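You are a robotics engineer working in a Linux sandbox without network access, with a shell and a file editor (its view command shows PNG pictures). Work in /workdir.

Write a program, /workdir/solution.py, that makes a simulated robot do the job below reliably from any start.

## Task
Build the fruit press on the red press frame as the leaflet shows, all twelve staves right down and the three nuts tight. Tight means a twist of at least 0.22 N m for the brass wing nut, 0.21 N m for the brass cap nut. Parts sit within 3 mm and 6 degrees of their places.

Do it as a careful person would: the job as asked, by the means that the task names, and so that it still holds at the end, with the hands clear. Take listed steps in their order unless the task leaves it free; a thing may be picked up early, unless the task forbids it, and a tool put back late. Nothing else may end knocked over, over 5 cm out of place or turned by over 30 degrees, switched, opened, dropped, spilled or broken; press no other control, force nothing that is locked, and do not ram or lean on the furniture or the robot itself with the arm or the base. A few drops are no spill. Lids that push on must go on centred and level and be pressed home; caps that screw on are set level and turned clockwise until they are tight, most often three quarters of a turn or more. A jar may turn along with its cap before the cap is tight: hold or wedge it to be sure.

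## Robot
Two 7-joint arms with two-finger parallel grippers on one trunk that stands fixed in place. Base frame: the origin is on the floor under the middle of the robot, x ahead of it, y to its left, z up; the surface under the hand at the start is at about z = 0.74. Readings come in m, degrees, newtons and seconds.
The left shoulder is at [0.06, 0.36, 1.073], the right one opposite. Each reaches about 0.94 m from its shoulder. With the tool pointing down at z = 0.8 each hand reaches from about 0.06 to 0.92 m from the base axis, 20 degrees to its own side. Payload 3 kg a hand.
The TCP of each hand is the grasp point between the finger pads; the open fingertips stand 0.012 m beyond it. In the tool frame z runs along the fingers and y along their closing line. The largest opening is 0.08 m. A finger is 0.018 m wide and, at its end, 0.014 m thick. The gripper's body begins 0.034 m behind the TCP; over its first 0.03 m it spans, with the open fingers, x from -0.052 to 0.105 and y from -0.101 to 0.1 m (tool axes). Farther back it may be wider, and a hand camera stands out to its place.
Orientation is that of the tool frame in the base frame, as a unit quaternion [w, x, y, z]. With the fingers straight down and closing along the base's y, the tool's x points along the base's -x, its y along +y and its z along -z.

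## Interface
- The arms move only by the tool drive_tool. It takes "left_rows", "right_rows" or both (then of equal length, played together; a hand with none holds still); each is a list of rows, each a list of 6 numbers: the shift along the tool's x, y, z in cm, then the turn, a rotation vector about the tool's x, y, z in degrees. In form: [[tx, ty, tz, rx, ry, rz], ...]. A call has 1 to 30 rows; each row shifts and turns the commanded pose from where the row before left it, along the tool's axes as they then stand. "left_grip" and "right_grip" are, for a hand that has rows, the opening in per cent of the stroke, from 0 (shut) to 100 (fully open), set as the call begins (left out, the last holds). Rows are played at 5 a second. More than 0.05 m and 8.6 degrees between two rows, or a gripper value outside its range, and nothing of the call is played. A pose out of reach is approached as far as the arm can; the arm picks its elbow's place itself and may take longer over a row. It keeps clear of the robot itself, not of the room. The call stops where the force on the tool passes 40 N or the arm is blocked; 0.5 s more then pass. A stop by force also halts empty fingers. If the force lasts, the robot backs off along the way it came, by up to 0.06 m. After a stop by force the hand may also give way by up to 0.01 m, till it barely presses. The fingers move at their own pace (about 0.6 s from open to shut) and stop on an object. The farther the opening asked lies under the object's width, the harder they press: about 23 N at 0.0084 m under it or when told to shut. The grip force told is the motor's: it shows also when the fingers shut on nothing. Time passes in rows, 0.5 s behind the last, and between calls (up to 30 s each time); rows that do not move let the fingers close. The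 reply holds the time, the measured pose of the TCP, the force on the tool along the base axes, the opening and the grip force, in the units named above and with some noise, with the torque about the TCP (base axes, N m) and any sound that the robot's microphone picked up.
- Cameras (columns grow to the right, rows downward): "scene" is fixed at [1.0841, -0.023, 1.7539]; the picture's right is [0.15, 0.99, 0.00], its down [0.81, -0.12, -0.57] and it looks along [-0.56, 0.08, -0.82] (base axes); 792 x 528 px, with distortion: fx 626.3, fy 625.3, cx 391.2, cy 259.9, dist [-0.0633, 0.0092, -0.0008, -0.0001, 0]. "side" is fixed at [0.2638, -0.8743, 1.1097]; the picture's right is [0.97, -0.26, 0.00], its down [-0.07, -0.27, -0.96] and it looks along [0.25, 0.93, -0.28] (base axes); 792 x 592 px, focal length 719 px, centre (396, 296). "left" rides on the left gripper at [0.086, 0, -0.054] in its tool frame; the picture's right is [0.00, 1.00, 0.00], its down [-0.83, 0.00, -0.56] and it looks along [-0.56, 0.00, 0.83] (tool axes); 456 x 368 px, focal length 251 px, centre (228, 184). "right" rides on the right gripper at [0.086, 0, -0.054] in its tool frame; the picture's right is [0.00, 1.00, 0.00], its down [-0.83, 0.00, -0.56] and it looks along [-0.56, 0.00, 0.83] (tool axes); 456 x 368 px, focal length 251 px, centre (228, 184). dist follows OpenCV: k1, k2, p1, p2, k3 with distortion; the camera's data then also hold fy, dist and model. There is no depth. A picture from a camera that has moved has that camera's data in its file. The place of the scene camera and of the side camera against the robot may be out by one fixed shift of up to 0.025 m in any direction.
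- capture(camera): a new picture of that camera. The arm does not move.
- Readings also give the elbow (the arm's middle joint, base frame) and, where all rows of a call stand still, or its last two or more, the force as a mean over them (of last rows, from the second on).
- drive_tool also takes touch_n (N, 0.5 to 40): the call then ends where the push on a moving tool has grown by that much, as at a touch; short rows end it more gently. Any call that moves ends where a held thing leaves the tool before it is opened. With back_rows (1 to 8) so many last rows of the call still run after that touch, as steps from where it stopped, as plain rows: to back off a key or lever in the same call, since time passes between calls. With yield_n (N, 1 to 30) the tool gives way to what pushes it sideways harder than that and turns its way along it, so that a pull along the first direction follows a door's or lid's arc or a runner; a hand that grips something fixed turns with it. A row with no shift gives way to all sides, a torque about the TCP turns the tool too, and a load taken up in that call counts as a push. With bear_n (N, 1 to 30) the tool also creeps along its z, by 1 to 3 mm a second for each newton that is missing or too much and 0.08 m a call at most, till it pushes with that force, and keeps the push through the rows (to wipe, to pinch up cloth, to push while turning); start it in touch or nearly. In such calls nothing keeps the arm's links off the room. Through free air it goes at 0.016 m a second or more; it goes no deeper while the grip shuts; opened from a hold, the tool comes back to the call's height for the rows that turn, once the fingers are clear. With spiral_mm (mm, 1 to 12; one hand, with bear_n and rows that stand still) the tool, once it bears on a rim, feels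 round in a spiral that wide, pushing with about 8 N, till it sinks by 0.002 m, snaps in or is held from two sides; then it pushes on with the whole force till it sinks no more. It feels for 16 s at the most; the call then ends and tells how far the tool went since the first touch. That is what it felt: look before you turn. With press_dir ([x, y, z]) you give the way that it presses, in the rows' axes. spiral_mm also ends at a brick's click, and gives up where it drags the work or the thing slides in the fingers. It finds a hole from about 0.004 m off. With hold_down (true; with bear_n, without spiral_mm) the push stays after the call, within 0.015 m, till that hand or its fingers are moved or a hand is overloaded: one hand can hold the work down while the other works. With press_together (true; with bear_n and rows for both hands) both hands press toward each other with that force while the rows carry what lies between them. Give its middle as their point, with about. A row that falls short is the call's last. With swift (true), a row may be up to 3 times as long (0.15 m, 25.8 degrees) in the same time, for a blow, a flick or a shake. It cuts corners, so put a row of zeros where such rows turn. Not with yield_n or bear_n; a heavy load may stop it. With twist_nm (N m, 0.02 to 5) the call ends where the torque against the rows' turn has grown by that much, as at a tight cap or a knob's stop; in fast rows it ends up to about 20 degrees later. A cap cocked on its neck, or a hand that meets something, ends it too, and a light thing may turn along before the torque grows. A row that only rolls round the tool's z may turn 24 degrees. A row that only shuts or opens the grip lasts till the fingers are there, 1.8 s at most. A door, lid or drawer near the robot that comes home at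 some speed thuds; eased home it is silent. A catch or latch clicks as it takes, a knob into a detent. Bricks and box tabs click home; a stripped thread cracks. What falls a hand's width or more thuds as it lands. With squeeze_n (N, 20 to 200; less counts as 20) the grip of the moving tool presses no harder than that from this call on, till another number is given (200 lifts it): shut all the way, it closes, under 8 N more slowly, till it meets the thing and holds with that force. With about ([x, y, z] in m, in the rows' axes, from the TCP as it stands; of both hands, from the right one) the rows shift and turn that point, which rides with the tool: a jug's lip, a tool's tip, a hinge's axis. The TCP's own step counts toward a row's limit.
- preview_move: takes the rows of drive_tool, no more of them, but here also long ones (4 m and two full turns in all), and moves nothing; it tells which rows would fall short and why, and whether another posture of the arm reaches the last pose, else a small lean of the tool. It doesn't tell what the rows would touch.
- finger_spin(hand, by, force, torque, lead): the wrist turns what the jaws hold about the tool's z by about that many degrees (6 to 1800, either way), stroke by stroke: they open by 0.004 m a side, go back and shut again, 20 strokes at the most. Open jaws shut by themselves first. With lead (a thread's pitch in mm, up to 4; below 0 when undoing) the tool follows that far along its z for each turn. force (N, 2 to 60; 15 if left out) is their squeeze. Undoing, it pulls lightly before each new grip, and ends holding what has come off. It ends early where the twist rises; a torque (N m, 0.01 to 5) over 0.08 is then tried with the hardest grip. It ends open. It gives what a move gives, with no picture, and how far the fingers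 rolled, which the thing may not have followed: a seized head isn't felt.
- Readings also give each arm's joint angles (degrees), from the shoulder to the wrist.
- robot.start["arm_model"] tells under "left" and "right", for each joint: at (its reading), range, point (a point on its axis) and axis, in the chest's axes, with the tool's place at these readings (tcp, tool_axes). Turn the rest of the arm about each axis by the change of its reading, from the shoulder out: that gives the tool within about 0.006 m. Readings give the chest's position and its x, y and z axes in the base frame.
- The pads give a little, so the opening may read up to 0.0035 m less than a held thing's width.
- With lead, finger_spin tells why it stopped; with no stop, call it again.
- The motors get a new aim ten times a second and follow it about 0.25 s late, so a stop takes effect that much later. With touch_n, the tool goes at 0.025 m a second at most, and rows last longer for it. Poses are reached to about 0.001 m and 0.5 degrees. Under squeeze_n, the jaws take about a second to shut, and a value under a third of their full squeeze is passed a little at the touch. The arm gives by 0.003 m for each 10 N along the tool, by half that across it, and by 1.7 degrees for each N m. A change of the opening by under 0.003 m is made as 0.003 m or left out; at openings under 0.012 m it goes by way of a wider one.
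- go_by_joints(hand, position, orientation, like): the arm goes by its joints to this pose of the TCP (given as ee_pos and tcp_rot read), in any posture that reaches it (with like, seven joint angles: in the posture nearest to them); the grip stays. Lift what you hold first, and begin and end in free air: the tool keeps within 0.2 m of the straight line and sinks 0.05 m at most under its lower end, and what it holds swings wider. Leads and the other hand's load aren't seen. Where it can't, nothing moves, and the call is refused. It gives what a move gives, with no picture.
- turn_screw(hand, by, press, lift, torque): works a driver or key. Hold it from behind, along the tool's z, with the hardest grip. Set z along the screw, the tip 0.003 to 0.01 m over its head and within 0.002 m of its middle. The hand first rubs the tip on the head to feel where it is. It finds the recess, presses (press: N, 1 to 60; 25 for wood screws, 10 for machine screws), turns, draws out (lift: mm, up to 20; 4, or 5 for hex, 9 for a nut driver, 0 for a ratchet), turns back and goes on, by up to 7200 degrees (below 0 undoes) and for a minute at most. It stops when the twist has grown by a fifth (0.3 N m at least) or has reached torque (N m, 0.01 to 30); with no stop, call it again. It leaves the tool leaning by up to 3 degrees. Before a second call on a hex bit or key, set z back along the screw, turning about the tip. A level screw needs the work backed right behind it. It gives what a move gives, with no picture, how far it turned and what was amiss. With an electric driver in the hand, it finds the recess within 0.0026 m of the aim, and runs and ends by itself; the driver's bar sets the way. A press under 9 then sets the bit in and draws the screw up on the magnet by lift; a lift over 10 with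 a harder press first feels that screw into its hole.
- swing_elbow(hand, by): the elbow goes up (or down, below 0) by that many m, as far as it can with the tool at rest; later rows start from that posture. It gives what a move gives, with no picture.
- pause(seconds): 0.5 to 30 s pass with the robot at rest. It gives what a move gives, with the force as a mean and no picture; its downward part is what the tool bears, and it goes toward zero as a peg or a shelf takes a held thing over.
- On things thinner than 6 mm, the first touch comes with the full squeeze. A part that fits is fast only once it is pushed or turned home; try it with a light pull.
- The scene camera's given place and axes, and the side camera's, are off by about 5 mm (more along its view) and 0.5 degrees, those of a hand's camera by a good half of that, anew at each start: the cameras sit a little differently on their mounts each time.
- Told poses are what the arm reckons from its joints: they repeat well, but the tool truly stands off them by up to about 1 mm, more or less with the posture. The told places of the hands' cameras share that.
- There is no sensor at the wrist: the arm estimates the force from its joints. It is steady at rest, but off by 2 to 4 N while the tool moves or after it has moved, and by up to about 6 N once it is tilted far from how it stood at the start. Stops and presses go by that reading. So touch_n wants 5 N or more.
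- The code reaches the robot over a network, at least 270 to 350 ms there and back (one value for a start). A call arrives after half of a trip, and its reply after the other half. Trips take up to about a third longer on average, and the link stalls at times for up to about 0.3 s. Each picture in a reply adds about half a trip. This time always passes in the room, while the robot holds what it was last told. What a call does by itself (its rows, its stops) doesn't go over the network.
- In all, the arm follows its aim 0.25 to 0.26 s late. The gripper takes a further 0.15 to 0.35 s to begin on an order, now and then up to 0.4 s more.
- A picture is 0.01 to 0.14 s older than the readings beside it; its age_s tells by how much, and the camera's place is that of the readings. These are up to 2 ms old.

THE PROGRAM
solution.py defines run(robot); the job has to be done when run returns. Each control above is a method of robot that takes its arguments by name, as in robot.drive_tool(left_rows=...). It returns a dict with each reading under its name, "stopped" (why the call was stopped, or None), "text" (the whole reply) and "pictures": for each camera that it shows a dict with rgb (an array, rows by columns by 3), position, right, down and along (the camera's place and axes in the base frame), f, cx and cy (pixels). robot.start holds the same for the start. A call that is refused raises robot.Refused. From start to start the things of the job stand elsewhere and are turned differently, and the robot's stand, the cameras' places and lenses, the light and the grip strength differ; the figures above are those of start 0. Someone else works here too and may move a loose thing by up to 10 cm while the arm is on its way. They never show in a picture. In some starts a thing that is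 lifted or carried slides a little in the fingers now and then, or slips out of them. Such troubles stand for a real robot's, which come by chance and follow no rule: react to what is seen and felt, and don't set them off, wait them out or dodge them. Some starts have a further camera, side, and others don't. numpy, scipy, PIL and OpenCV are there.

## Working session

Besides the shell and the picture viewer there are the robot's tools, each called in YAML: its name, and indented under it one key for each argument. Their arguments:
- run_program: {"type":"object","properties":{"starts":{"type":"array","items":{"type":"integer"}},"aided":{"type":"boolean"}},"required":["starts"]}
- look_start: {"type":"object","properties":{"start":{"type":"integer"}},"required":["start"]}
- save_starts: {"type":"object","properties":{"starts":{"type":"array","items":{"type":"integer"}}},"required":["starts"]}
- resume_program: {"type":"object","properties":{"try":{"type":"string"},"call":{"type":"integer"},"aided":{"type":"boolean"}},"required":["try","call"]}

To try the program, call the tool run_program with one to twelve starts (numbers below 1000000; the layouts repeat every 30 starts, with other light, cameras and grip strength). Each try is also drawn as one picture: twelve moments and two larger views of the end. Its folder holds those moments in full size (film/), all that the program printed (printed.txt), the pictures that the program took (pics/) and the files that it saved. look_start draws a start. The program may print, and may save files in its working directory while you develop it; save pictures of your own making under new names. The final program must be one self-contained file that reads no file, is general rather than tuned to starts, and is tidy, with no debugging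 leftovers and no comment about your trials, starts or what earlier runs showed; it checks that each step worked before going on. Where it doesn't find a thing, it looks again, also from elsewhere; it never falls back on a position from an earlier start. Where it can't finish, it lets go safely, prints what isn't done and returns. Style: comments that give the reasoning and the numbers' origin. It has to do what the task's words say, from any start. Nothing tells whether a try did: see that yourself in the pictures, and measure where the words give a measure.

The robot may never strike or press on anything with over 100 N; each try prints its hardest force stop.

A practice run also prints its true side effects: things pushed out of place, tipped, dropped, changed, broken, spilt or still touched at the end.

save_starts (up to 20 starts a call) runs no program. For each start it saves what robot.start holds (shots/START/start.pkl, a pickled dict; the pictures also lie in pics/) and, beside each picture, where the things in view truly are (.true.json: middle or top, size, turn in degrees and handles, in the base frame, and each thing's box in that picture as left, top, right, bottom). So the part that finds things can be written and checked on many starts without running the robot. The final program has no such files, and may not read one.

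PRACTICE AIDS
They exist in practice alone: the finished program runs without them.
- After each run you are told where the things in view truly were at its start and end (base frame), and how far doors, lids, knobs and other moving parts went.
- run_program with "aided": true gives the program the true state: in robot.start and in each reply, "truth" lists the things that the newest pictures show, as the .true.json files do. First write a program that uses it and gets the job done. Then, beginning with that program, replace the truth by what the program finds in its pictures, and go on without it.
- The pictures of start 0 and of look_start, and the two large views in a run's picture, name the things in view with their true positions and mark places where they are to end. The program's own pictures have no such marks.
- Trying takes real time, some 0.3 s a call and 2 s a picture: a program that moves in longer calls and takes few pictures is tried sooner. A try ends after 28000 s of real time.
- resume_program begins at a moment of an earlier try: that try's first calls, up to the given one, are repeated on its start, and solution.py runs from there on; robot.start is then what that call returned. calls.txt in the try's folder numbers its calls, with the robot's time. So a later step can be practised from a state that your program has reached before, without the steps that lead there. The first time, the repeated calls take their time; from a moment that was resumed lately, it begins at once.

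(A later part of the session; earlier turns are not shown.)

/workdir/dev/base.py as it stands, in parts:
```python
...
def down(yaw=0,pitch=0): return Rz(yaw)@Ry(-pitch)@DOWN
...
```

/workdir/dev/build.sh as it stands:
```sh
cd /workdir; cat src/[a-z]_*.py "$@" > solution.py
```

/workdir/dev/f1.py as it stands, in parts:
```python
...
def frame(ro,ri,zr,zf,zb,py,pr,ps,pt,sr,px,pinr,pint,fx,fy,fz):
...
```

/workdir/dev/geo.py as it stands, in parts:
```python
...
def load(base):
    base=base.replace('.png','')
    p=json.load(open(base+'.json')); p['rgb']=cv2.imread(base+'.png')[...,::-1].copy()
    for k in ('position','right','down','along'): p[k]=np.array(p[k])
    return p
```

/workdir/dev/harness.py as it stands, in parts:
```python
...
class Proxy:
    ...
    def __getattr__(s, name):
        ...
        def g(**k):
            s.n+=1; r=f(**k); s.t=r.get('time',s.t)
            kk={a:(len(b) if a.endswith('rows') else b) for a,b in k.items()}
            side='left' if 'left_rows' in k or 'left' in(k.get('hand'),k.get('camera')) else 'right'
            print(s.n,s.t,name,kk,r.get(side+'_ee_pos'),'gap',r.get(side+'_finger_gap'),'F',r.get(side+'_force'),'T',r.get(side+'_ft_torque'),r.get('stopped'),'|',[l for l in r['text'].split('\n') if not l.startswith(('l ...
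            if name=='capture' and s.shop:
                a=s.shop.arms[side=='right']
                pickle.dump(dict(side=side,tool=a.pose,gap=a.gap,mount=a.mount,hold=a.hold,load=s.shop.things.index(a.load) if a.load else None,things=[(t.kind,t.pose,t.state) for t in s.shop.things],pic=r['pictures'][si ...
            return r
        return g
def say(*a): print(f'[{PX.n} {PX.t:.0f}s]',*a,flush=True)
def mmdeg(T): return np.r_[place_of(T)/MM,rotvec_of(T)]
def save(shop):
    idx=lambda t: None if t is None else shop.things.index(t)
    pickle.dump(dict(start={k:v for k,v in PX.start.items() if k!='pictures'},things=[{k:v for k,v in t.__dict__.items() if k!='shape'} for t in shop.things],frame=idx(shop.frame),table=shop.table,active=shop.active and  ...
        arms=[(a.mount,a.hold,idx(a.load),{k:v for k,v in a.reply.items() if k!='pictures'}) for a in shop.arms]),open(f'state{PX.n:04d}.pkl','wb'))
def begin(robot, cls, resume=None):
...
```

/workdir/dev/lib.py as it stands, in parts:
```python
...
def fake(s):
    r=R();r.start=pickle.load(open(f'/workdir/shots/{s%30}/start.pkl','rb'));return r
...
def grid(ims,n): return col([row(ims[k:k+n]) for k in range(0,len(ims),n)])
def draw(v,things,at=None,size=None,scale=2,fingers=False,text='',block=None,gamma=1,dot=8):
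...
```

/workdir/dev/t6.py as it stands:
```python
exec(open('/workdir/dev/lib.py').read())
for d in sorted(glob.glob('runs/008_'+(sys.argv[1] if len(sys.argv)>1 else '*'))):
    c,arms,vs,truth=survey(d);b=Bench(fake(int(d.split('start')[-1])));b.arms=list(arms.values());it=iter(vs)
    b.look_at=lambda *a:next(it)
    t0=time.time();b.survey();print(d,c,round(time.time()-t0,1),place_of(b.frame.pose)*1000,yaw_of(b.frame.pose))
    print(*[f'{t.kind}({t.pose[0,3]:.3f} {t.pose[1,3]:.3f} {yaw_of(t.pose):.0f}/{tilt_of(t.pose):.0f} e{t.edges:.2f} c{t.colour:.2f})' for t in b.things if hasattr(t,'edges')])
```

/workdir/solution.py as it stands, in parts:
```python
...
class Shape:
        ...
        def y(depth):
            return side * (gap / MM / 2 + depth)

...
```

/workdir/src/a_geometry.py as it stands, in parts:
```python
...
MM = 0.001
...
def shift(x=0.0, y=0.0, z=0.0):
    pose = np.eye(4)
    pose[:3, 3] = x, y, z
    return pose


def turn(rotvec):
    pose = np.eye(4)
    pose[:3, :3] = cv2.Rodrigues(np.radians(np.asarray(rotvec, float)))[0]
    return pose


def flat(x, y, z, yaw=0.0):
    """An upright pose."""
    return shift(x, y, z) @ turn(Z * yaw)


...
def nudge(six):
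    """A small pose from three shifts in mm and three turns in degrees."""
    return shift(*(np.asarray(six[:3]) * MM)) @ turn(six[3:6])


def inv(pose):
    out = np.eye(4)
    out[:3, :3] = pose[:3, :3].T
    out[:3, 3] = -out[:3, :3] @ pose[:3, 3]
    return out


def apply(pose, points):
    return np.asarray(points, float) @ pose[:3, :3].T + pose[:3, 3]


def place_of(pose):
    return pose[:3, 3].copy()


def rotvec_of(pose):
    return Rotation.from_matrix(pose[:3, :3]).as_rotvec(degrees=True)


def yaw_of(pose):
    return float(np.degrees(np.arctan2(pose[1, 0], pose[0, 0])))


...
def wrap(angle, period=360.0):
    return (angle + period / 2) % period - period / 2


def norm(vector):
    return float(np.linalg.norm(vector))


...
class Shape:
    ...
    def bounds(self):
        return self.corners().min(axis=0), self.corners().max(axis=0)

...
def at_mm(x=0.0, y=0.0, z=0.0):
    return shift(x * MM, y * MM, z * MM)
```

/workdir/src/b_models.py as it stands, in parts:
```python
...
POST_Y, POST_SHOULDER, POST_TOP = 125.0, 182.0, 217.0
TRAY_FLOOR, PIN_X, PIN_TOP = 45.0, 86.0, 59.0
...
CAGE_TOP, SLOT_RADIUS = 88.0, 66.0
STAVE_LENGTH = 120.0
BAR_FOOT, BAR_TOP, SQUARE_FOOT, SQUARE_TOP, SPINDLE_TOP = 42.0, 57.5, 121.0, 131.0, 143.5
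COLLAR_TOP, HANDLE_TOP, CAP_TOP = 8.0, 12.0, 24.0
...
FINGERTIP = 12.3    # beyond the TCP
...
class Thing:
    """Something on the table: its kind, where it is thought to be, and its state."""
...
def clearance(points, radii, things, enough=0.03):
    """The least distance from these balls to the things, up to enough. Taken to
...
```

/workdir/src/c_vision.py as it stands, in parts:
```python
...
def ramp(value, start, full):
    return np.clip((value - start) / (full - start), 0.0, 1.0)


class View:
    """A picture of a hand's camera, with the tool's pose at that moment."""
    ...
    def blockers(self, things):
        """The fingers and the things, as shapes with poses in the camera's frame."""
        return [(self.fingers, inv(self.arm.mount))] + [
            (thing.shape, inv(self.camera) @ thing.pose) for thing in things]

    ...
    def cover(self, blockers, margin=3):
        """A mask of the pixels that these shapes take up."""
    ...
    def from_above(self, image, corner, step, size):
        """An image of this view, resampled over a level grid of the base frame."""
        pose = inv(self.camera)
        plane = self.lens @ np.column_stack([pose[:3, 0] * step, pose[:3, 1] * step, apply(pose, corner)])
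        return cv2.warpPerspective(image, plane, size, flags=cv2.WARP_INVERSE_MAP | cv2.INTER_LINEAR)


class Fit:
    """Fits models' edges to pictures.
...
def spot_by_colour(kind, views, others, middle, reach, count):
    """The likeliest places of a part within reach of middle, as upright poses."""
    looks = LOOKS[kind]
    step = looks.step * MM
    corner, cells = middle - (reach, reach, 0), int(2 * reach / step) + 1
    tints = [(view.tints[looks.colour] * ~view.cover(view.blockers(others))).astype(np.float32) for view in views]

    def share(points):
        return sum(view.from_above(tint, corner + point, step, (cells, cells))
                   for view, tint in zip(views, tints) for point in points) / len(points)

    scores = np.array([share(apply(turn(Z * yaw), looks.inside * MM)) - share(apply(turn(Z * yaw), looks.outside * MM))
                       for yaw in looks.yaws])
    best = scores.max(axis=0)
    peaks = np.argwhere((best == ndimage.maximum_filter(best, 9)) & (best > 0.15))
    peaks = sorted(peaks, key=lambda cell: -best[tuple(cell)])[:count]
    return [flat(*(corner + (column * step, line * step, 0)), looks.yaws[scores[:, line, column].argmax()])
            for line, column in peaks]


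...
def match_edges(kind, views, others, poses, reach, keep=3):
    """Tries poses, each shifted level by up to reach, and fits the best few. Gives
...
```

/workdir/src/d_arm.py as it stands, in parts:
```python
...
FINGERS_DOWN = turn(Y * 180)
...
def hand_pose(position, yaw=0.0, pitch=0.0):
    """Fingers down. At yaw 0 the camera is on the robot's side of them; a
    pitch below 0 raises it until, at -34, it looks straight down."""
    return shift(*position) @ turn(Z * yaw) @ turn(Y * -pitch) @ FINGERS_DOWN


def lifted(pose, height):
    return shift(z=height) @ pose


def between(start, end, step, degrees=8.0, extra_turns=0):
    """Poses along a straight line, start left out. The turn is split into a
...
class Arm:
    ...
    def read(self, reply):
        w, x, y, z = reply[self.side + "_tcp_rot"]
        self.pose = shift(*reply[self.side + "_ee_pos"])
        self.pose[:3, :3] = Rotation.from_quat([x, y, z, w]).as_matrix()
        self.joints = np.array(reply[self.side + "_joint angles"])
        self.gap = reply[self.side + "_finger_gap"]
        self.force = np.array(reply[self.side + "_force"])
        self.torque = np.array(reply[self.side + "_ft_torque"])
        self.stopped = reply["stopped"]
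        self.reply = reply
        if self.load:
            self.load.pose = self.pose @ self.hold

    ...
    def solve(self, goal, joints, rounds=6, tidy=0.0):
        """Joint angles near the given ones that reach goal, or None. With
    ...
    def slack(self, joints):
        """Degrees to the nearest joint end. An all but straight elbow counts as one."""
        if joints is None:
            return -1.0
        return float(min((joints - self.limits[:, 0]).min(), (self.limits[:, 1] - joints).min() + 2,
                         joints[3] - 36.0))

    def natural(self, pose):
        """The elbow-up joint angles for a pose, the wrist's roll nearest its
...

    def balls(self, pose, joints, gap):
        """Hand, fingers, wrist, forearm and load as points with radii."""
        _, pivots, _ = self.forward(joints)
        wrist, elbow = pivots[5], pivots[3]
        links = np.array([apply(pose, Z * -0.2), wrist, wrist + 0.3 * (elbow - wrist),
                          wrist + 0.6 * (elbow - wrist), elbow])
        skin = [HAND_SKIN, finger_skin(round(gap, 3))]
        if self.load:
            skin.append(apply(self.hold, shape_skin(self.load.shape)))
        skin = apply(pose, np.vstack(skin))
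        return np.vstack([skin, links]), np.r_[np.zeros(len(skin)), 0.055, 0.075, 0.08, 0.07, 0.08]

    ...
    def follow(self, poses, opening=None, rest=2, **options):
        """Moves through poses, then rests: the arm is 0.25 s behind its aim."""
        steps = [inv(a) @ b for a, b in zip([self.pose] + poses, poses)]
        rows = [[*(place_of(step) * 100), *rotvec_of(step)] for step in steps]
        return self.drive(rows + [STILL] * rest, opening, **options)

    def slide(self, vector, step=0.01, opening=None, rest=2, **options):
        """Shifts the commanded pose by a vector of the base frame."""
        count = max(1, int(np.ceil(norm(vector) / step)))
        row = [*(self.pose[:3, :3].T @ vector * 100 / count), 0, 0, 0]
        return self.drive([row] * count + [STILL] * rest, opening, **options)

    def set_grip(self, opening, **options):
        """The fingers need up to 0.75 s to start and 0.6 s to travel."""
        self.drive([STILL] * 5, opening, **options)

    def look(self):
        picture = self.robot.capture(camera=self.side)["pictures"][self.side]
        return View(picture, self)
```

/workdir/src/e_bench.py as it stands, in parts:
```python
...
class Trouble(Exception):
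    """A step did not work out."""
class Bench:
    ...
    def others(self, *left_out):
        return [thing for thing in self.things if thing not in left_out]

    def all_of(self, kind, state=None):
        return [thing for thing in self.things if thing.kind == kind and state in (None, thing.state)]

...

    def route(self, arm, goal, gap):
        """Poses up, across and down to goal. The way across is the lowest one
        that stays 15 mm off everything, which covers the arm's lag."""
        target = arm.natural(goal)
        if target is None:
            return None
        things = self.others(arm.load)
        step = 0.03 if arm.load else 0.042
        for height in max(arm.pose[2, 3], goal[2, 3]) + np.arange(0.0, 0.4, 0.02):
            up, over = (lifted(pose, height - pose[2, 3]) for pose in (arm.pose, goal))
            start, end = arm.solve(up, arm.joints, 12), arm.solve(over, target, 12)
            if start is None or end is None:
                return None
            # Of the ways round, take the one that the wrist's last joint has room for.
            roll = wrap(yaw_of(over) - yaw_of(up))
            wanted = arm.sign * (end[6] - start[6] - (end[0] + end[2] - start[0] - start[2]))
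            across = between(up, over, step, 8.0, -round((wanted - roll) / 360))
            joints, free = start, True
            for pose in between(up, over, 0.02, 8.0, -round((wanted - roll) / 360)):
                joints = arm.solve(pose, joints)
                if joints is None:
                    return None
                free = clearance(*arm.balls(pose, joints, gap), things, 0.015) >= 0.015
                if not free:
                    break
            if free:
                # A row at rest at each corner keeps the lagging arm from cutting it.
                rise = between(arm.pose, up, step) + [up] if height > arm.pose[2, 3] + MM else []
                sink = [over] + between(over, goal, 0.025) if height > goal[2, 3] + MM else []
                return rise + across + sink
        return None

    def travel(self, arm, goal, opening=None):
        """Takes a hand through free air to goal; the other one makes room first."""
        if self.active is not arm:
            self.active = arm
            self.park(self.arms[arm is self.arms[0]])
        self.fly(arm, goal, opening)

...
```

```bash
cd /workdir; python3 - <<'E'
s=open('/workdir/src/c_vision.py').read()
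a=s.index('    corner, cells = middle');b=s.index('    scores = np.array([share')
s=s[:a]+'''    corner, cells = middle - (reach, reach, 0), int(2 * reach / step) + 1
    rim = int(np.hypot(*looks.outside[:, :2].T).max() / looks.step) + 2
    tints = [(view.tints[looks.colour] * ~view.cover(view.blockers(others))).astype(np.float32) for view in views]

    @functools.cache
    def level(z):
        return sum(view.from_above(tint, corner + (-rim * step, -rim * step, z), step, (cells + 2 * rim,) * 2)
                   for view, tint in zip(views, tints))

    def share(points):
        starts = np.round(points[:, :2] / step).astype(int) + rim
        return sum(level(z)[y:y + cells, x:x + cells] for (x, y), z in zip(starts, points[:, 2])) / len(points)

'''+s[b:]
open('/workdir/src/c_vision.py','w').write(s)
E
python3 dev/t6.py start25
cat > src/f_hands.py <<'E'


# --------------------------------------------------------------------------
# Taking a part up and setting it down.
# --------------------------------------------------------------------------

@dataclasses.dataclass
class Grip:
    """A way to hold a part: the tool's pose in the part's frame, the part's
    width there, the opening to come with and a price (0 for the best way)."""
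    pose: np.ndarray
    width: float
    opening: float
    price: float = 0.0


def grips_from_above(x, z, yaws, width, opening, about=0.0):
    """Grips at (x, 0, z) mm of a part, turned by about round its z. At yaw 0 the
    fingers close along y."""
    return [Grip(turn(Z * about) @ hand_pose((x * MM, 0, z * MM), yaw), width * MM, opening * MM) for yaw in yaws]


ALL_ROUND = range(0, 360, 15)
GRIPS = {
    # Across the double wall of the top hoop, at one of the slots.
    "cage": [grip for k in range(12)
             for grip in grips_from_above(SLOT_RADIUS, CAGE_TOP - 8, (90, -90), 15, 36, 15 + 30 * k)],
    "stave": grips_from_above(0, STAVE_LENGTH - 9, (90, -90), 10, 26),
    # By the spindle's square, closing along the bar: the camera then sees both holes.
    "head": grips_from_above(0, SQUARE_TOP - 2, (90, -90), 10, 34),
    # The fingertips stay 1 mm over whatever the collar rests on.
    "collar": grips_from_above(0, FINGERTIP + 1, ALL_ROUND, 24, 40),
    "wing nut": grips_from_above(0, FINGERTIP + 1.5, (0, 180), 17, 32),
    # Across the hub's corners, between the arms.
    "handle": grips_from_above(0, FINGERTIP + 1, (45, 135, 225, 315), 39.6, 56),
    "cap nut": grips_from_above(0, CAP_TOP - 3, range(0, 360, 36), 26.5, 44),
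}
HOVER = 0.05    # from here the hand's camera has the part in its middle


@dataclasses.dataclass
class Plan:
    arm: Arm
    grip: Grip
    goal: np.ndarray
    price: float


class Hands(Bench):
    def price(self, arm, pose, gap, things, lifts):
        """What a pose of the hand, come to from above, costs: 0 if it is easy, 1
        or so near a joint's end or an obstacle, infinite if it can't be done."""
        joints = arm.natural(pose)
        if joints is None or arm.natural(lifted(pose, lifts[-1])) is None:
            return np.inf
        points, radii = arm.balls(pose, joints, gap, False)
        room = min(clearance(points + lift * Z, radii, things, 0.012) for lift in lifts)
        if room < 0.5 * MM or (points[:, 2] - radii).min() < self.table + 0.5 * MM:
            return np.inf
        return float(ramp(arm.slack(joints), 30, 6) + 2 * ramp(room, 0.008, 0.0) ** 2
                     + 0.2 * abs(joints[6] - arm.limits[6].mean()) / 180)

    def plan(self, thing, grips, goals, arms=None, rise=0.06):
        """The cheapest choice of arm, grip and goal, or None."""
        things, known, best = self.others(thing), {}, None

        def price(arm, pose, gap, lifts):
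            key = arm.side, tuple(np.round(pose, 3).ravel()), gap
            if key not in known:
                known[key] = self.price(arm, pose, gap, things, lifts)
            return known[key]

        picks = [(grip.price + 0.15 * (arm is not self.active)
                  + price(arm, thing.pose @ grip.pose, grip.opening, (0.0, 0.02, HOVER)), arm, grip)
                 for arm in arms or self.arms for grip in grips]
        for first, arm, grip in sorted(picks, key=lambda pick: pick[0]):
            for goal in goals:
                if first < (best.price if best else np.inf):
                    total = first + price(arm, goal @ grip.pose, grip.width + 0.01, (0.0, 0.02, rise))
                    if total < (best.price if best else np.inf):
                        best = Plan(arm, grip, goal, total)
        return best

    def look_again(self, arm, thing):
        """Updates a loose thing's pose from close by; False if it isn't there."""
        view = arm.look()
        round_ = thing.kind == "collar"
        middle = shift(*apply(thing.pose, np.mean(thing.shape.bounds(), axis=0)))
        poses = [middle @ turn(Z * yaw) @ inv(middle) @ thing.pose for yaw in ((0,) if round_ else (-8, -4, 0, 4, 8))]
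        seen = match_edges(thing.kind, [view], self.others(thing), poses, 0.010, 2)
        say('look_again', thing.kind, 'moved', mmdeg(inv(thing.pose) @ seen.pose), f'e{seen.edges:.2f} c{seen.colour:.2f}')  #DEV
        if seen.rating < RATING_FOUND:
            return False
        thing.pose = seen.pose
        return True

    def pick(self, thing, choose):
        """Grips a thing as choose() plans it, and returns that plan."""
        for _ in range(5):
            plan = choose()
            if plan is None:
                raise Trouble(f"no hand can take the {thing.kind} to its place")
            arm, grip, before = plan.arm, plan.grip, thing.pose
            say('pick', thing.kind, arm.side, f'price {plan.price:.2f} yaw {yaw_of(thing.pose @ grip.pose @ FINGERS_DOWN):.0f} -> {yaw_of(plan.goal @ grip.pose @ FINGERS_DOWN):.0f}')  #DEV
            self.travel(arm, lifted(thing.pose @ grip.pose, HOVER), grip.opening)
            if not self.look_again(arm, thing):
                raise Trouble(f"the {thing.kind} is gone")
            moved = inv(before @ grip.pose) @ thing.pose @ grip.pose
            if norm(place_of(moved)) > 0.005 or norm(rotvec_of(moved)) > 6:
                continue
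            if self.grasp(arm, thing, grip):
                return plan
        raise Trouble(f"the {thing.kind} could not be gripped")

    def grasp(self, arm, thing, grip):
        goal = thing.pose @ grip.pose
        arm.follow(between(arm.pose, lifted(goal, 0.03), 0.01, 4.0), rest=1)
        arm.follow(between(arm.pose, goal, 0.005), touch_n=10)
        if norm(place_of(goal) - place_of(arm.pose)) < 0.002:
            arm.set_grip(0.0)
            say('grasp', mmdeg(inv(goal) @ arm.pose), 'gap', arm.gap, arm.force)  #DEV
            if -0.004 < arm.gap - grip.width < 0.002:
                arm.load, arm.hold = thing, inv(arm.pose) @ thing.pose
                return True
            arm.set_grip(grip.opening)
        arm.slide(HOVER * Z, 0.015)
        return False

    def check_hold(self, arm, view):
        """Measures how the load sits in the fingers: it can slide along the pads
        and turn between them, but hardly in other ways."""
        thing, hold = arm.load, arm.hold
        fit = Fit([(view, thing.shape, lambda x: inv(arm.mount) @ nudge(x) @ hold, view.blockers([]))],
                  (2.0, 0.7, 0.7, 1.5, 3.0, 2.0), (6, 4, 3, 2, 1.5))
        say('hold', thing.kind, fit.x, 'sd', fit.doubt, f'match {fit.match:.2f} n {fit.count} gap {arm.gap}')  #DEV
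        arm.hold = nudge(fit.x) @ hold
        thing.pose = arm.pose @ arm.hold

    def bring(self, arm, goal, entry):
        """Carries the load to just over where it first meets something, which is
        entry above its goal."""
        self.travel(arm, lifted(goal @ inv(arm.hold), entry + 0.02))
        self.check_hold(arm, arm.look())
        arm.follow(between(arm.pose, lifted(goal @ inv(arm.hold), entry + 0.004), 0.006, 2.0))

    def release(self, arm, opening, state):
        arm.load.state = state
        arm.load = None
        arm.set_grip(opening)
        arm.slide(0.04 * Z, 0.015)
E
cat > src/g_press.py <<'E'


# --------------------------------------------------------------------------
# The leaflet's steps.
# --------------------------------------------------------------------------

class Press(Hands):
    def lower(self, arm, goal, force=10):
        depth = arm.load.pose[2, 3] - goal[2, 3]
        arm.slide(-(depth + 0.004) * Z, 0.005, touch_n=force)
        say('lowered', mmdeg(inv(goal) @ arm.load.pose), arm.force, arm.stopped)  #DEV
        return arm.load.pose[2, 3] - goal[2, 3]

    def set_cage(self):
        cage, = self.all_of("cage")
        goals = [self.frame.pose @ at_mm(z=TRAY_FLOOR) @ turn(Z * yaw) for yaw in (90, -90)]
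        plan = self.pick(cage, lambda: self.plan(cage, GRIPS["cage"], goals))
        arm = plan.arm
        arm.slide(0.03 * Z, 0.01)
        say('lifted', arm.force, arm.torque)  #DEV
        self.bring(arm, plan.goal, (PIN_TOP - TRAY_FLOOR) * MM)
        self.lower(arm, plan.goal)
        self.release(arm, 0.03, "built in")
        self.look_again(arm, cage)
        say('cage', mmdeg(inv(plan.goal) @ cage.pose))  #DEV

    def set_staves(self):
        cage, = self.all_of("cage")
        slots = [cage.pose @ turn(Z * (15 + 30 * k)) @ at_mm(x=SLOT_RADIUS) for k in range(12)]
        for stave in self.all_of("stave", "loose"):
            slot = min(slots, key=lambda slot: norm(place_of(slot) - place_of(stave.pose)))
            slots = [other for other in slots if other is not slot]
            plan = self.pick(stave, lambda: self.plan(stave, GRIPS["stave"], [slot, slot @ turn(Z * 180)], rise=0.11))
            arm = plan.arm
            arm.slide(0.03 * Z, 0.01, rest=0)
            self.bring(arm, plan.goal, CAGE_TOP * MM)
            self.lower(arm, plan.goal)
            self.release(arm, 0.02, "built in")
            save(self)  #DEV

    def set_head(self):
        head, = self.all_of("head")
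        goals = [self.frame.pose @ at_mm(z=POST_SHOULDER - BAR_FOOT) @ turn(Z * yaw) for yaw in (90, -90)]
        plan = self.pick(head, lambda: self.plan(head, GRIPS["head"], goals, rise=0.1))
        arm = plan.arm
        arm.slide(0.03 * Z, 0.01)
        say('lifted', arm.force, arm.torque)  #DEV
        self.bring(arm, plan.goal, (POST_TOP - POST_SHOULDER) * MM)
        self.lower(arm, plan.goal)
        self.release(arm, 0.03, "built in")
        self.look_again(arm, head)
        say('head', mmdeg(inv(plan.goal) @ head.pose))  #DEV

    def set_collars(self):
        for collar, side in zip(sorted(self.all_of("collar"), key=lambda thing: thing.pose[1, 3]), (-1, 1)):
            seat = self.frame.pose @ at_mm(0, side * POST_Y, POST_SHOULDER + BAR_TOP - BAR_FOOT)
            collar.pose = flat(*place_of(collar.pose))
            plan = self.pick(collar, lambda: self.plan(collar, GRIPS["collar"], [seat @ turn(Z * yaw) for yaw in ALL_ROUND]))
            arm = plan.arm
            self.bring(arm, plan.goal, 0.0195)
            self.lower(arm, plan.goal)
            self.release(arm, 0.04, "built in")
            save(self)  #DEV
E
sed -i 's/def balls(self, pose, joints, gap):/def balls(self, pose, joints, gap, loaded=True):/; s/^        if self.load:\n            skin/XX/' src/d_arm.py; python3 - <<'E'
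s=open('/workdir/src/d_arm.py').read()
s=s.replace("        if self.load:\n            skin","        if self.load and loaded:\n            skin");open('/workdir/src/d_arm.py','w').write(s)
E
cat > dev/m1.py <<'E'
def run(robot):
    s=begin(robot,Press)
    for step in (s.survey,s.set_cage,s.set_staves,s.set_head,s.set_collars):
        step();save(s);say('done',step.__name__)
E
sh dev/build.sh dev/harness.py dev/m1.py; python3 -c "import solution"
```

```text
runs/008_start25 [0.6  0.   0.76] 8.9 [599.636   0.285 740.257] 0.07647900998359312
frame(0.600 0.000 0/0 e0.73 c0.88) leaflet(0.768 -0.051 0/0 e0.80 c0.76) head(0.577 -0.320 178/0 e0.72 c0.72) cage(0.665 0.435 4/0 e0.68 c0.74) handle(0.498 0.379 -2/0 e0.52 c0.52) cap nut(0.499 -0.428 -19/0 e0.77 c0.62) wing nut(0.508 -0.111 -177/90 e0.64 c0.74) wing nut(0.457 0.040 -78/0 e0.72 c0.57) collar(0.702 0.117 -1/0 e0.74 c0.77) collar(0.363 -0.129 -0/0 e0.78 c0.51)
```

run_program:
  starts: [2,10]
  aided: true

```text
start 2: the program crashed; ended at 555 s after 222 calls; force stops 0; side effects: none; picture: runs/009_start2/film.png
truly, at the start (base frame, m): black hoop cage middle [0.586, 0.357, 0.784], turned -11.0 degrees; beech stave middle [0.36, 0.165, 0.804], turned -90.0 degrees; beech stave middle [0.406, 0.165, 0.804], turned -90.0 degrees; beech stave middle [0.452, 0.165, 0.804], turned -90.0 degrees; beech stave middle [0.498, 0.165, 0.804], turned -90.0 degrees; beech stave middle [0.544, 0.165, 0.804], turned -90.0 degrees; beech stave middle [0.59, 0.165, 0.804], turned -90.0 degrees; beech stave middle [0.36, -0.265, 0.804], turned -90.0 degrees; beech stave middle [0.406, -0.265, 0.804], turned -90.0 degrees; beech stave middle [0.452, -0.265, 0.804], turned -90.0 degrees; beech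 stave middle [0.498, -0.265, 0.804], turned -90.0 degrees; beech stave middle [0.544, -0.265, 0.804], turned -90.0 degrees; beech stave middle [0.59, -0.265, 0.804], turned -90.0 degrees; press head middle [0.607, -0.501, 0.812], turned -86.0 degrees; steel collar middle [0.572, 0.109, 0.744], turned -179.0 degrees; steel collar middle [0.439, -0.185, 0.744], turned -82.0 degrees
truly, at the end (base frame, m): black hoop cage middle [0.5, -0.05, 0.829], turned -90.0 degrees; beech stave middle [0.454, -0.004, 0.845], turned -135.0 degrees; beech stave middle [0.483, 0.014, 0.845], turned -165.0 degrees; beech stave middle [0.517, 0.014, 0.845], turned -15.0 degrees; beech stave middle [0.547, -0.004, 0.845], turned 135.0 degrees; beech stave middle [0.564, -0.033, 0.845], turned -75.0 degrees; beech stave middle [0.564, -0.068, 0.845], turned -105.0 degrees; beech stave middle [0.453, -0.097, 0.845], turned -45.0 degrees; beech stave middle [0.483, -0.114, 0.845], turned -15.0 degrees; beech stave middle [0.517, -0.114, 0.845], turned -165.0 degrees; beech stave middle [0.546, -0.097, 0.845], turned 45.0 degrees; beech stave middle [0.437, -0.067, 0.845], turned -75.0 degrees; beech stave middle [0.437, -0.033, 0.845], turned -105.0 degrees; press head middle [0.606, -0.5, 0.812], turned -86.0 degrees; steel collar middle [0.572, 0.109, 0.744], turned -179.0 degrees; steel collar middle [0.439, -0.185, 0.744], turned -82.0 degrees
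-0.19 -0.16 -0.17 -0.17] [ 0.8 -1.3  1.4] stopped in row 21 (right hand): the force on the tool changed by as much as was asked; the commanded pose now lies on the row's line, as far along as the tool got
[175 456s] pick stave right price 0.05 yaw 90 -> 75
[177 460s] look_again stave moved [-0.06  0.32  0.01 -0.01 -0.1  -0.17] e0.68 c0.92
[180 467s] grasp [ 0.24 -0.05  0.25  0.05 -0.02  0.06] gap 0.01 [-1.3 -0.2  0.5]
[183 475s] hold stave [ 0.16 -0.11 -0.31 -0.03  0.59  0.29] sd [0.43 0.06 0.26 0.06 0.36 0.31] match 0.89 n 95 gap 0.01
[185 482s] lowered [ 0.67  0.89 -0.28 -0.36 -0.02 -0.09] [0.3 0.1 0.3] stopped in row 22 (right hand): the force on the tool changed by as much as was asked; the commanded pose now lies on the row's line, as far along as the tool got
[187 486s] done set_staves
[187 486s] pick head right price 0.12 yaw 4 -> 0
[189 492s] look_again head moved [-0.23  0.24  0.4  -0.02 -0.1   0.07] e0.87 c0.69
[192 499s] grasp [-0.32  0.07  0.3   0.03  0.04  0.06] gap 0.0133 [-0.7 -0.5  1.8]
[194 503s] pick head right price 0.12 yaw 4 -> 0
[196 505s] look_again head moved [ 0.14 -0.47  0.16 -0.1  -0.03  0.02] e0.87 c0.69
[199 512s] grasp [-0.07 -0.1  -0.44 -0.04 -0.1   0.08] gap 0.0133 [0.3 0.  0.5]
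[201 516s] pick head right price 0.12 yaw 4 -> 0
[203 518s] look_again head moved [-0.24  0.35  0.    0.01  0.08 -0.02] e0.88 c0.69
[206 525s] grasp [-0.21 -0.02  0.17  0.21  0.37  0.06] gap 0.0133 [0.3 1.  1.7]
[208 529s] pick head right price 0.12 yaw 4 -> 0
[210 531s] look_again head moved [-0.1  -0.07  0.05 -0.01  0.01  0.  ] e0.87 c0.69
[213 538s] grasp [-0.07  0.27  0.42  0.2   0.38 -0.05] gap 0.0133 [-1.5  0.8 -0.3]
[215 542s] pick head right price 0.12 yaw 4 -> 0
[217 544s] look_again head moved [ 0.47  0.51  0.02 -0.02 -0.08 -0.  ] e0.88 c0.69
[220 550s] grasp [-0.12  0.01  0.33 -0.17  0.03  0.06] gap 0.0133 [-1.  -2.6  0. ]
Traceback (most recent call last):
  File "solution.py", line 1385, in run
    step();save(s);say('done',step.__name__)
    ~~~~^^
  File "solution.py", line 1325, in set_head
    plan = self.pick(head, lambda: self.plan(head, GRIPS["head"], goals, rise=0.1))
  File "solution.py", line 1244, in pick
    raise Trouble(f"the {thing.kind} could not be gripped")
<run_path>.Trouble: the head could not be gripped

start 10: the program crashed; ended at 492 s after 188 calls; force stops 0; side effects: none; picture: runs/009_start10/film.png
truly, at the start (base frame, m): black hoop cage middle [0.544, 0.38, 0.784], turned 71.0 degrees; beech stave middle [0.36, 0.215, 0.804], turned -90.0 degrees; beech stave middle [0.406, 0.215, 0.804], turned -90.0 degrees; beech stave middle [0.452, 0.215, 0.804], turned -90.0 degrees; beech stave middle [0.498, 0.215, 0.804], turned -90.0 degrees; beech stave middle [0.544, 0.215, 0.804], turned -90.0 degrees; beech stave middle [0.59, 0.215, 0.804], turned -90.0 degrees; beech stave middle [0.36, -0.215, 0.804], turned -90.0 degrees; beech stave middle [0.406, -0.215, 0.804], turned -90.0 degrees;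 beech stave middle [0.452, -0.215, 0.804], turned -90.0 degrees; beech stave middle [0.498, -0.215, 0.804], turned -90.0 degrees; beech stave middle [0.544, -0.215, 0.804], turned -90.0 degrees; beech stave middle [0.59, -0.215, 0.804], turned -90.0 degrees; press head middle [0.409, -0.314, 0.812], turned -3.0 degrees; steel collar middle [0.352, 0.077, 0.744], turned 64.0 degrees; steel collar middle [0.29, 0.236, 0.744], turned -179.0 degrees
truly, at the end (base frame, m): black hoop cage middle [0.5, 0.0, 0.829], turned 90.0 degrees; beech stave middle [0.453, 0.047, 0.845], turned -135.0 degrees; beech stave middle [0.483, 0.063, 0.845], turned -165.0 degrees; beech stave middle [0.517, 0.063, 0.845], turned -15.0 degrees; beech stave middle [0.547, 0.046, 0.845], turned 135.0 degrees; beech stave middle [0.564, 0.016, 0.845], turned -75.0 degrees; beech stave middle [0.564, -0.018, 0.845], turned -105.0 degrees; beech stave middle [0.453, -0.047, 0.845], turned -45.0 degrees; beech stave middle [0.483, -0.064, 0.845], turned -15.0 degrees; beech stave middle [0.517, -0.064, 0.845], turned -165.0 degrees; beech stave middle [0.546, -0.047, 0.845], turned 45.0 degrees; beech stave middle [0.437, -0.017, 0.845], turned -75.0 degrees; beech stave middle [0.437, 0.017, 0.845], turned -105.0 degrees; press head middle [0.409, -0.314, 0.812], turned -3.0 degrees; steel collar middle [0.352, 0.077, 0.744], turned 64.0 degrees; steel collar middle [0.29, 0.236, 0.744], turned -179.0 degrees
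hold stave [ 1.13 -0.67 -1.03 -0.17  1.75 -0.74] sd [0.41 0.06 0.24 0.06 0.37 0.32] match 0.84 n 95 gap 0.0099
[161 420s] lowered [ 0.03 -0.86  0.25 -0.44  0.19  0.47] [0.  0.4 3.7] stopped in row 22 (right hand): the force on the tool changed by as much as was asked; the commanded pose now lies on the row's line, as far along as the tool got
[163 424s] pick stave right price 0.06 yaw 90 -> 105
[165 430s] look_again stave moved [-0.35  0.27 -0.14  0.01  0.15  2.05] e0.63 c0.91
[168 436s] grasp [ 0.34 -0.15 -0.35  0.09  0.04 -0.22] gap 0.0099 [ 0.3 -0.1 -0.7]
[171 444s] hold stave [ 1.58 -0.13 -0.74 -0.15  1.76 -0.83] sd [0.44 0.06 0.26 0.07 0.4  0.35] match 0.81 n 94 gap 0.0099
[173 451s] lowered [ 0.85 -0.06 -0.16 -0.66 -0.13 -0.01] [0.4 0.1 1.1] stopped in row 21 (right hand): the force on the tool changed by as much as was asked; the commanded pose now lies on the row's line, as far along as the tool got
[175 455s] pick stave right price 0.06 yaw 90 -> 75
[177 459s] look_again stave moved [ 0.23 -0.07  0.04 -0.    0.02 -0.15] e0.68 c0.90
[180 467s] grasp [ 0.22 -0.14  0.07  0.05  0.11  0.01] gap 0.0099 [-0.4 -0.2  1.6]
[183 474s] hold stave [ 0.33 -0.28 -0.21 -0.27  1.07  0.11] sd [0.46 0.07 0.23 0.07 0.36 0.37] match 0.72 n 95 gap 0.0099
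[185 482s] lowered [ 0.4  -0.92 -0.11 -0.21 -0.1  -0.22] [ 0.2 -1.   3.2] stopped in row 21 (right hand): the force on the tool changed by as much as was asked; the commanded pose now lies on the row's line, as far along as the tool got
[187 486s] done set_staves
[187 486s] pick head left price 0.26 yaw -93 -> -0
Traceback (most recent call last):
  File "solution.py", line 1385, in run
    step();save(s);say('done',step.__name__)
    ~~~~^^
  File "solution.py", line 1325, in set_head
    plan = self.pick(head, lambda: self.plan(head, GRIPS["head"], goals, rise=0.1))
  File "solution.py", line 1236, in pick
    self.travel(arm, lifted(thing.pose @ grip.pose, HOVER), grip.opening)
    ~~~~~~~~~~~^^^^^^^^^^^^^^^^^^^^^^^^^^^^^^^^^^^^^^^^^^^^^^^^^^^^^^^^^^
  File "solution.py", line 1027, in travel
    self.fly(arm, goal, opening)
    ~~~~~~~~^^^^^^^^^^^^^^^^^^^^
  File "solution.py", line 1032, in fly
    raise Trouble(f"the {arm.side} hand has no free way")
<run_path>.Trouble: the left hand has no free way
```

```bash
cd /workdir; head -12 runs/009_start2/printed.txt | cut -c1-200; head -8 runs/009_start10/printed.txt | cut -c1-200; grep -h hold runs/009_start10/printed.txt | cut -c1-70; tail -3 runs/009_start2/calls.txt | cut -c1-150;  sed -n 28,42p runs/009_start2/log.txt | cut -c1-260
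```

```text
[22 49s] done survey
[22 49s] pick cage left price 0.19 yaw -26 -> -105
[25 67s] look_again cage moved [ 1.61  0.74 -0.43  0.19  0.07 -0.18] e0.87 c0.84
[28 74s] grasp [0.04 0.39 0.47 0.16 0.08 0.2 ] gap 0.015 [0.3 1.6 1.1]
[29 76s] lifted [-1.  -0.1 -5.3] [ 0.43 -0.22 -0.07]
[32 85s] hold cage [ 0.14  0.34  0.12 -0.06  0.02  0.11] sd [0.04 0.03 0.05 0.03 0.03 0.02] match 0.89 n 313 gap 0.015
[34 89s] lowered [-0.02  0.15 -0.21  0.25  0.23  0.06] [0.  1.  5.9] None
[37 94s] look_again cage moved [ 0.74  0.12  0.   -0.05 -0.3   0.03] e0.87 c0.25
[37 94s] cage [ 0.72  0.27 -0.21  0.2  -0.06  0.09]
[37 94s] done set_cage
[37 94s] pick stave right price 0.21 yaw 90 -> 45
[41 109s] look_again stave moved [-0.2  -0.83 -0.08 -0.01  0.12 -0.16] e0.75 c0.95
[22 49s] done survey
[22 49s] pick cage left price 0.21 yaw -94 -> -75
[25 68s] look_again cage moved [-0.96 -0.6  -1.04 -0.11  0.02  0.3 ] e0.86 c0.81
[28 75s] grasp [ 0.67 -0.19 -0.53  0.09  0.18 -0.01] gap 0.015 [-2.  -1.4 -0.2]
[29 77s] lifted [-1.8 -1.  -5.4] [ 0.03 -0.52  0.09]
[32 85s] hold cage [ 0.14 -0.29 -0.17 -0.22  0.06 -0.22] sd [0.04 0.03 0.05 0.03 0.03 0.04] match 0.87 n 314 gap 0.015
[34 90s] lowered [-0.81 -0.13 -0.36  0.15  0.04  0.18] [-2.1 -0.7 -1.6] stopped in row 7 (left hand): the force on the tool changed by as much as was asked; the commanded pose now lies on the row's li
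[37 94s] look_again cage moved [-0.29 -0.21  0.24 -0.08  0.04 -0.01] e0.85 c0.36
[32 85s] hold cage [ 0.14 -0.29 -0.17 -0.22  0.06 -0.22] sd [0.04 0.03
[47 120s] hold stave [0.8  0.32 0.37 0.13 0.84 1.19] sd [0.42 0.07 0.2
[59 150s] hold stave [-0.64  0.18  0.76  0.03  1.66  0.21] sd [0.5  0.
[71 181s] hold stave [ 0.65 -0.02  0.13 -0.28  1.23  0.86] sd [0.42 0.
[85 222s] hold stave [-0.21 -0.41  0.55 -0.34  0.4   0.59] sd [0.37 0.
[97 252s] hold stave [-0.54  0.42  0.94  0.35  0.79  0.41] sd [0.38 0.
[109 281s] hold stave [-0.42 -0.07  0.76 -0.2   0.68 -1.5 ] sd [0.37 0
[121 309s] hold stave [ 0.49  0.03 -0.34 -0.14  0.53 -0.8 ] sd [0.38 0
[133 339s] hold stave [-0.23 -0.05 -0.26  0.03  0.69 -0.75] sd [0.39 0
[145 370s] hold stave [-0.41 -0.28 -0.31 -0.22  0.68 -0.01] sd [0.36 0
[159 412s] hold stave [ 1.13 -0.67 -1.03 -0.17  1.75 -0.74] sd [0.41 0
[171 444s] hold stave [ 1.58 -0.13 -0.74 -0.15  1.76 -0.83] sd [0.44 0
[183 474s] hold stave [ 0.33 -0.28 -0.21 -0.27  1.07  0.11] sd [0.46 0
220 550.5 s drive_tool
221 552.7 s drive_tool
222 554.8 s drive_tool
28 74.0 drive_tool {'left_rows': 5, 'left_grip': 0.0} [0.6152, 0.4165, 0.8195] gap 0.015 F [0.3, 1.6, 1.1] T [0.06, 0.18, 0.23] None | ["left joints allow a turn about the tool's z of: [220.0, -190.0]"]
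29 75.8 drive_tool {'left_rows': 5} [0.6148, 0.416, 0.8501] gap 0.015 F [-1.0, -0.1, -5.3] T [0.43, -0.22, -0.07] None | ["left joints allow a turn about the tool's z of: [220.0, -190.0]"]
30 82.8 drive_tool {'left_rows': 30} [0.5647, -0.0668, 0.9678] gap 0.015 F [0.3, 0.0, -1.5] T [-0.05, -0.31, 0.12] None | ["left joints allow a turn about the tool's z of: [170.0, -190.0]"]
31 84.7 drive_tool {'left_rows': 5} [0.565, -0.0678, 0.8987] gap 0.015 F [0.3, 1.2, -3.4] T [-0.07, -0.41, 0.16] None | ["left joints allow a turn about the tool's z of: [170.0, -210.0]"]
32 84.7 capture {'camera': 'left'} None gap None F None T None None | ['taken']
33 87.1 drive_tool {'left_rows': 5} [0.5638, -0.0665, 0.8829] gap 0.015 F [0.1, 0.8, -2.8] T [-0.07, -0.3, 0.21] None | ["left joints allow a turn about the tool's z of: [170.0, -210.0]"]
34 89.4 drive_tool {'left_rows': 7, 'touch_n': 10} [0.5634, -0.0671, 0.8646] gap 0.015 F [0.0, 1.0, 5.9] T [-0.22, -0.01, -0.04] None | ["left joints allow a turn about the tool's z of: [170.0, -210.0]"]
35 92.3 drive_tool {'left_rows': 5, 'left_grip': 37.5} [0.5636, -0.067, 0.8647] gap 0.03 F [-0.5, 0.9, -0.1] T [0.03, -0.1, 0.04] None | ["left joints allow a turn about the tool's z of: [170.0, -210.0]"]
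36 94.2 drive_tool {'left_rows': 5} [0.5631, -0.0664, 0.9002] gap 0.03 F [0.5, 0.2, -0.1] T [0.17, -0.02, -0.01] None | ["left joints allow a turn about the tool's z of: [170.0, -210.0]"]
37 94.2 capture {'camera': 'left'} None gap None F None T None None | ['taken']
38 100.8 drive_tool {'left_rows': 25} [0.4222, 0.5811, 1.1518] gap 0.03 F [-0.9, 0.0, 0.0] T [0.07, -0.05, -0.03] None | ["left joints allow a turn about the tool's z of: [230.0, -160.0]"]
39 107.8 drive_tool {'right_rows': 30, 'right_grip': 32.5} [0.3565, 0.165, 0.906] gap 0.026 F [0.4, 1.0, -1.3] T [0.0, 0.17, 0.08] None | ["right joints allow a turn about the tool's z of: [150.0, -210.0]"]
40 108.8 drive_tool {'right_rows': 1, 'right_grip': 32.5} [0.3566, 0.165, 0.9062] gap 0.026 F [0.4, 1.1, -1.3] T [-0.02, 0.18, 0.1] None | ["right joints allow a turn about the tool's z of: [150.0, -210.0]"]
41 108.8 capture {'camera': 'right'} None gap None F None T None None | ['taken']
42 111.0 drive_tool {'right_rows': 4} [0.3595, 0.1643, 0.8865] gap 0.026 F [0.3, -0.1, 0.8] T [0.06, 0.15, 0.16] None | ["right joints allow a turn about the tool's z of: [150.0, -210.0]"]
```

```bash
cd /workdir
python3 - <<'E'
s=open('/workdir/src/e_bench.py').read()
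a=s.index('    def route(');b=s.index('    def travel(')
s=s[:a]+'''    def route(self, arm, goal, gap):
        """Poses up, across and down to goal, or None. The way across is the lowest
        one that stays 15 mm off everything, which covers the arm's lag. A long
        way also clears the tallest loose part, wherever that may stand by now."""
        target = arm.natural(goal)
        if target is None:
            return None
        things, step = self.others(arm.load), 0.03 if arm.load else 0.042
        lowest = min(arm.pose[2, 3], goal[2, 3])
        if norm((place_of(goal) - place_of(arm.pose))[:2]) > 0.12:
            hanging = arm.pose[2, 3] - arm.balls(arm.pose, arm.joints, gap)[0][:, 2].min()
            lowest = max(lowest, self.table + SPINDLE_TOP * MM + 0.015 + hanging)
        for height in lowest + np.arange(0.0, 0.4, 0.02):
            up, over = (lifted(pose, max(0.0, height - pose[2, 3])) for pose in (arm.pose, goal))
            start, end = arm.solve(up, arm.joints, 12), arm.solve(over, target, 12)
            if start is None or end is None:
                return None
            # Of the ways round, take the one that the wrist's last joint has room for.
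            roll = wrap(yaw_of(over) - yaw_of(up))
            wanted = arm.sign * (end[6] - start[6] - (end[0] + end[2] - start[0] - start[2]))
            turns, joints = -round((wanted - roll) / 360), start
            for pose in between(up, over, 0.02, 8.0, turns):
                joints = arm.solve(pose, joints)
                if joints is None or clearance(*arm.balls(pose, joints, gap), things, 0.015) < 0.015:
                    break
            else:
                # A row at rest at each corner keeps the lagging arm from cutting it.
                rise = between(arm.pose, up, step) + [up] if height > arm.pose[2, 3] + MM else []
                sink = [over] + between(over, goal, 0.025) if height > goal[2, 3] + MM else []
                return rise + between(up, over, step, 8.0, turns) + sink
        return None

'''+s[b:]
open('/workdir/src/e_bench.py','w').write(s)
s=open('/workdir/src/f_hands.py').read()
s=s.replace('grips_from_above(0, SQUARE_TOP - 2, (90, -90), 10, 34)','grips_from_above(0, SQUARE_FOOT + FINGERTIP + 1, (90, -90), 10, 34)')
s=s.replace('''        return float(ramp(arm.slack(joints), 30, 6) +''','''        across = ramp(arm.sign * (self.frame.pose[1, 3] - pose[1, 3]), 0.05, 0.35)
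        return float(ramp(arm.slack(joints), 25, 6) + 0.6 * across +''')
open('/workdir/src/f_hands.py','w').write(s)
s=open('dev/harness.py').read()
s=s.replace("def say(*a): print(f'[{PX.n} {PX.t:.0f}s]',*a,flush=True)","SAY=open('say.txt','w')\ndef say(*a): print(f'[{PX.n} {PX.t:.0f}s]',*[x[:40] if isinstance(x,str) and x.startswith('stopped') else x for x in a],flush=True,file=SAY)")
s=s.replace("[l for l in r['text'].split('\\n') if not l.startswith(('left_','right_','chest','time'))]","[l for l in r['text'].split('\\n') if not l.startswith(('left','right','chest','time','stopped','taken'))]")
s+='''def steps(s,*fs):
    import traceback
    try:
        for f in fs: f();save(s);say('done',f.__name__)
    except Exception:
        say(traceback.format_exc());save(s);print('FAILED',traceback.format_exc().splitlines()[-1])
'''
open('dev/harness.py','w').write(s)
E
cat > dev/m1.py <<'E'
def run(robot):
    s=begin(robot,Press,('009_start2',187))
    steps(s,s.set_head,s.set_collars)
E
sed -i 's/^cd \/workdir; cat/cd \/workdir; cat/' dev/build.sh; sh dev/build.sh dev/harness.py dev/m1.py; ls runs/009_start2/state*
```

```text
runs/009_start2/state0022.pkl
runs/009_start2/state0037.pkl
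runs/009_start2/state0051.pkl
runs/009_start2/state0063.pkl
runs/009_start2/state0075.pkl
runs/009_start2/state0089.pkl
runs/009_start2/state0101.pkl
runs/009_start2/state0113.pkl
runs/009_start2/state0125.pkl
runs/009_start2/state0137.pkl
runs/009_start2/state0149.pkl
runs/009_start2/state0163.pkl
runs/009_start2/state0175.pkl
runs/009_start2/state0187.pkl
```

resume_program:
  try: "009_start2"
  call: 187
  aided: true

```text
start 2: the program ran to its end; ended at 518 s after 13 calls; force stops 0; side effects: none; picture: runs/010_start2/film.png
truly, at the start (base frame, m): black hoop cage middle [0.586, 0.357, 0.784], turned -11.0 degrees; beech stave middle [0.36, 0.165, 0.804], turned -90.0 degrees; beech stave middle [0.406, 0.165, 0.804], turned -90.0 degrees; beech stave middle [0.452, 0.165, 0.804], turned -90.0 degrees; beech stave middle [0.498, 0.165, 0.804], turned -90.0 degrees; beech stave middle [0.544, 0.165, 0.804], turned -90.0 degrees; beech stave middle [0.59, 0.165, 0.804], turned -90.0 degrees; beech stave middle [0.36, -0.265, 0.804], turned -90.0 degrees; beech stave middle [0.406, -0.265, 0.804], turned -90.0 degrees; beech stave middle [0.452, -0.265, 0.804], turned -90.0 degrees; beech stave middle [0.498, -0.265, 0.804], turned -90.0 degrees; beech stave middle [0.544, -0.265, 0.804], turned -90.0 degrees; beech stave middle [0.59, -0.265, 0.804], turned -90.0 degrees; press head middle [0.607, -0.501, 0.812], turned -86.0 degrees; steel collar middle [0.572, 0.109, 0.744], turned -179.0 degrees; steel collar middle [0.439, -0.185, 0.744], turned -82.0 degrees
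truly, at the end (base frame, m): black hoop cage middle [0.5, -0.05, 0.829], turned -90.0 degrees; beech stave middle [0.454, -0.004, 0.845], turned -135.0 degrees; beech stave middle [0.483, 0.014, 0.845], turned -165.0 degrees; beech stave middle [0.517, 0.014, 0.845], turned -15.0 degrees; beech stave middle [0.547, -0.004, 0.845], turned 135.0 degrees; beech stave middle [0.564, -0.033, 0.845], turned -75.0 degrees; beech stave middle [0.564, -0.068, 0.845], turned -105.0 degrees; beech stave middle [0.453, -0.097, 0.845], turned -45.0 degrees; beech stave middle [0.483, -0.114, 0.845], turned -15.0 degrees; beech stave middle [0.517, -0.114, 0.845], turned -165.0 degrees; beech stave middle [0.546, -0.097, 0.845], turned 45.0 degrees; beech stave middle [0.437, -0.067, 0.845], turned -75.0 degrees; beech stave middle [0.437, -0.033, 0.845], turned -105.0 degrees; press head middle [0.501, -0.05, 0.954], turned -90.0 degrees; steel collar middle [0.572, 0.109, 0.744], turned -179.0 degrees; steel collar middle [0.439, -0.185, 0.744], turned -82.0 degrees
FAILED <run_path>.Trouble: no hand can take the collar to its place
```

```bash
cd /workdir; cat $(ls -d runs/* | tail -1)/say.txt
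```

```text
[187 0s] pick head right price 0.12 yaw 4 -> 0
[189 492s] look_again head moved [-0.4   0.23  0.34 -0.01 -0.04  0.04] e0.87 c0.69
[192 499s] grasp [-0.18 -0.01 -0.05 -0.05  0.37  0.03] gap 0.0097 [0.3 0.  0.9]
[193 501s] lifted [ 0.6  1.4 -7.5] [-0.26  0.16  0.  ]
[195 508s] hold head [-0.13 -0.04  0.04 -0.09 -0.19  0.  ] sd [0.13 0.06 0.08 0.03 0.07 0.02] match 0.89 n 395 gap 0.0097
[197 513s] lowered [-0.07 -1.08  1.64 -0.14 -0.   -0.16] [-0.4 -1.  -3. ] stopped in row 10 (right hand): the forc
[200 517s] look_again head moved [ 0.06 -0.15 -0.13 -0.1   0.03  0.01] e0.86 c0.81
[200 517s] head [-0.01 -1.23  1.52 -0.23  0.03 -0.15]
[200 517s] done set_head
[200 517s] Traceback (most recent call last):
  File "solution.py", line 1387, in steps
    for f in fs: f();save(s);say('done',f.__name__)
                 ~^^
  File "solution.py", line 1340, in set_collars
    plan = self.pick(collar, lambda: self.plan(collar, GRIPS["collar"], [seat @ turn(Z * yaw) for yaw in ALL_ROUND]))
  File "solution.py", line 1234, in pick
    raise Trouble(f"no hand can take the {thing.kind} to its place")
<run_path>.Trouble: no hand can take the collar to its place
```

```bash
cd /workdir; cat >> dev/lib.py <<'E'
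def loadview(run,n):
    d=pickle.load(open(f'/workdir/runs/{run}/view{n:04d}.pkl','rb'));a=Arm(fake(int(run.split('start')[-1])),d['side']);a.pose,a.gap,a.mount,a.hold=d['tool'],d['gap'],d['mount'],d['hold']
    things=[Thing(*t) for t in d['things']];a.load=None if d['load'] is None else things[d['load']]
    return View(d['pic'],a),things
def views(run): return [int(f[-8:-4]) for f in sorted(glob.glob(f'/workdir/runs/{run}/view0*.pkl'))]
def mmdeg(T): return np.r_[place_of(T)/MM,rotvec_of(T)]
def say(*a): print(*a)
E
cat > dev/show.py <<'E'
"""show.py run cols scale overlay n..."""
exec(open('/workdir/dev/lib.py').read())
run=os.path.basename(glob.glob('/workdir/runs/'+sys.argv[1]+'*')[0]);ims=[]
for n in (list(map(int,sys.argv[5:])) or views(run)):
    v,T=loadview(run,n);ims.append(draw(v,T if sys.argv[4]=='1' else [],scale=float(sys.argv[3]),text=str(n),dot=5))
cv2.imwrite('/workdir/v/s.png',grid(ims,int(sys.argv[2])))
E
python3 dev/show.py 010 2 1.8 1 195 200
```

```text
(no output)
```

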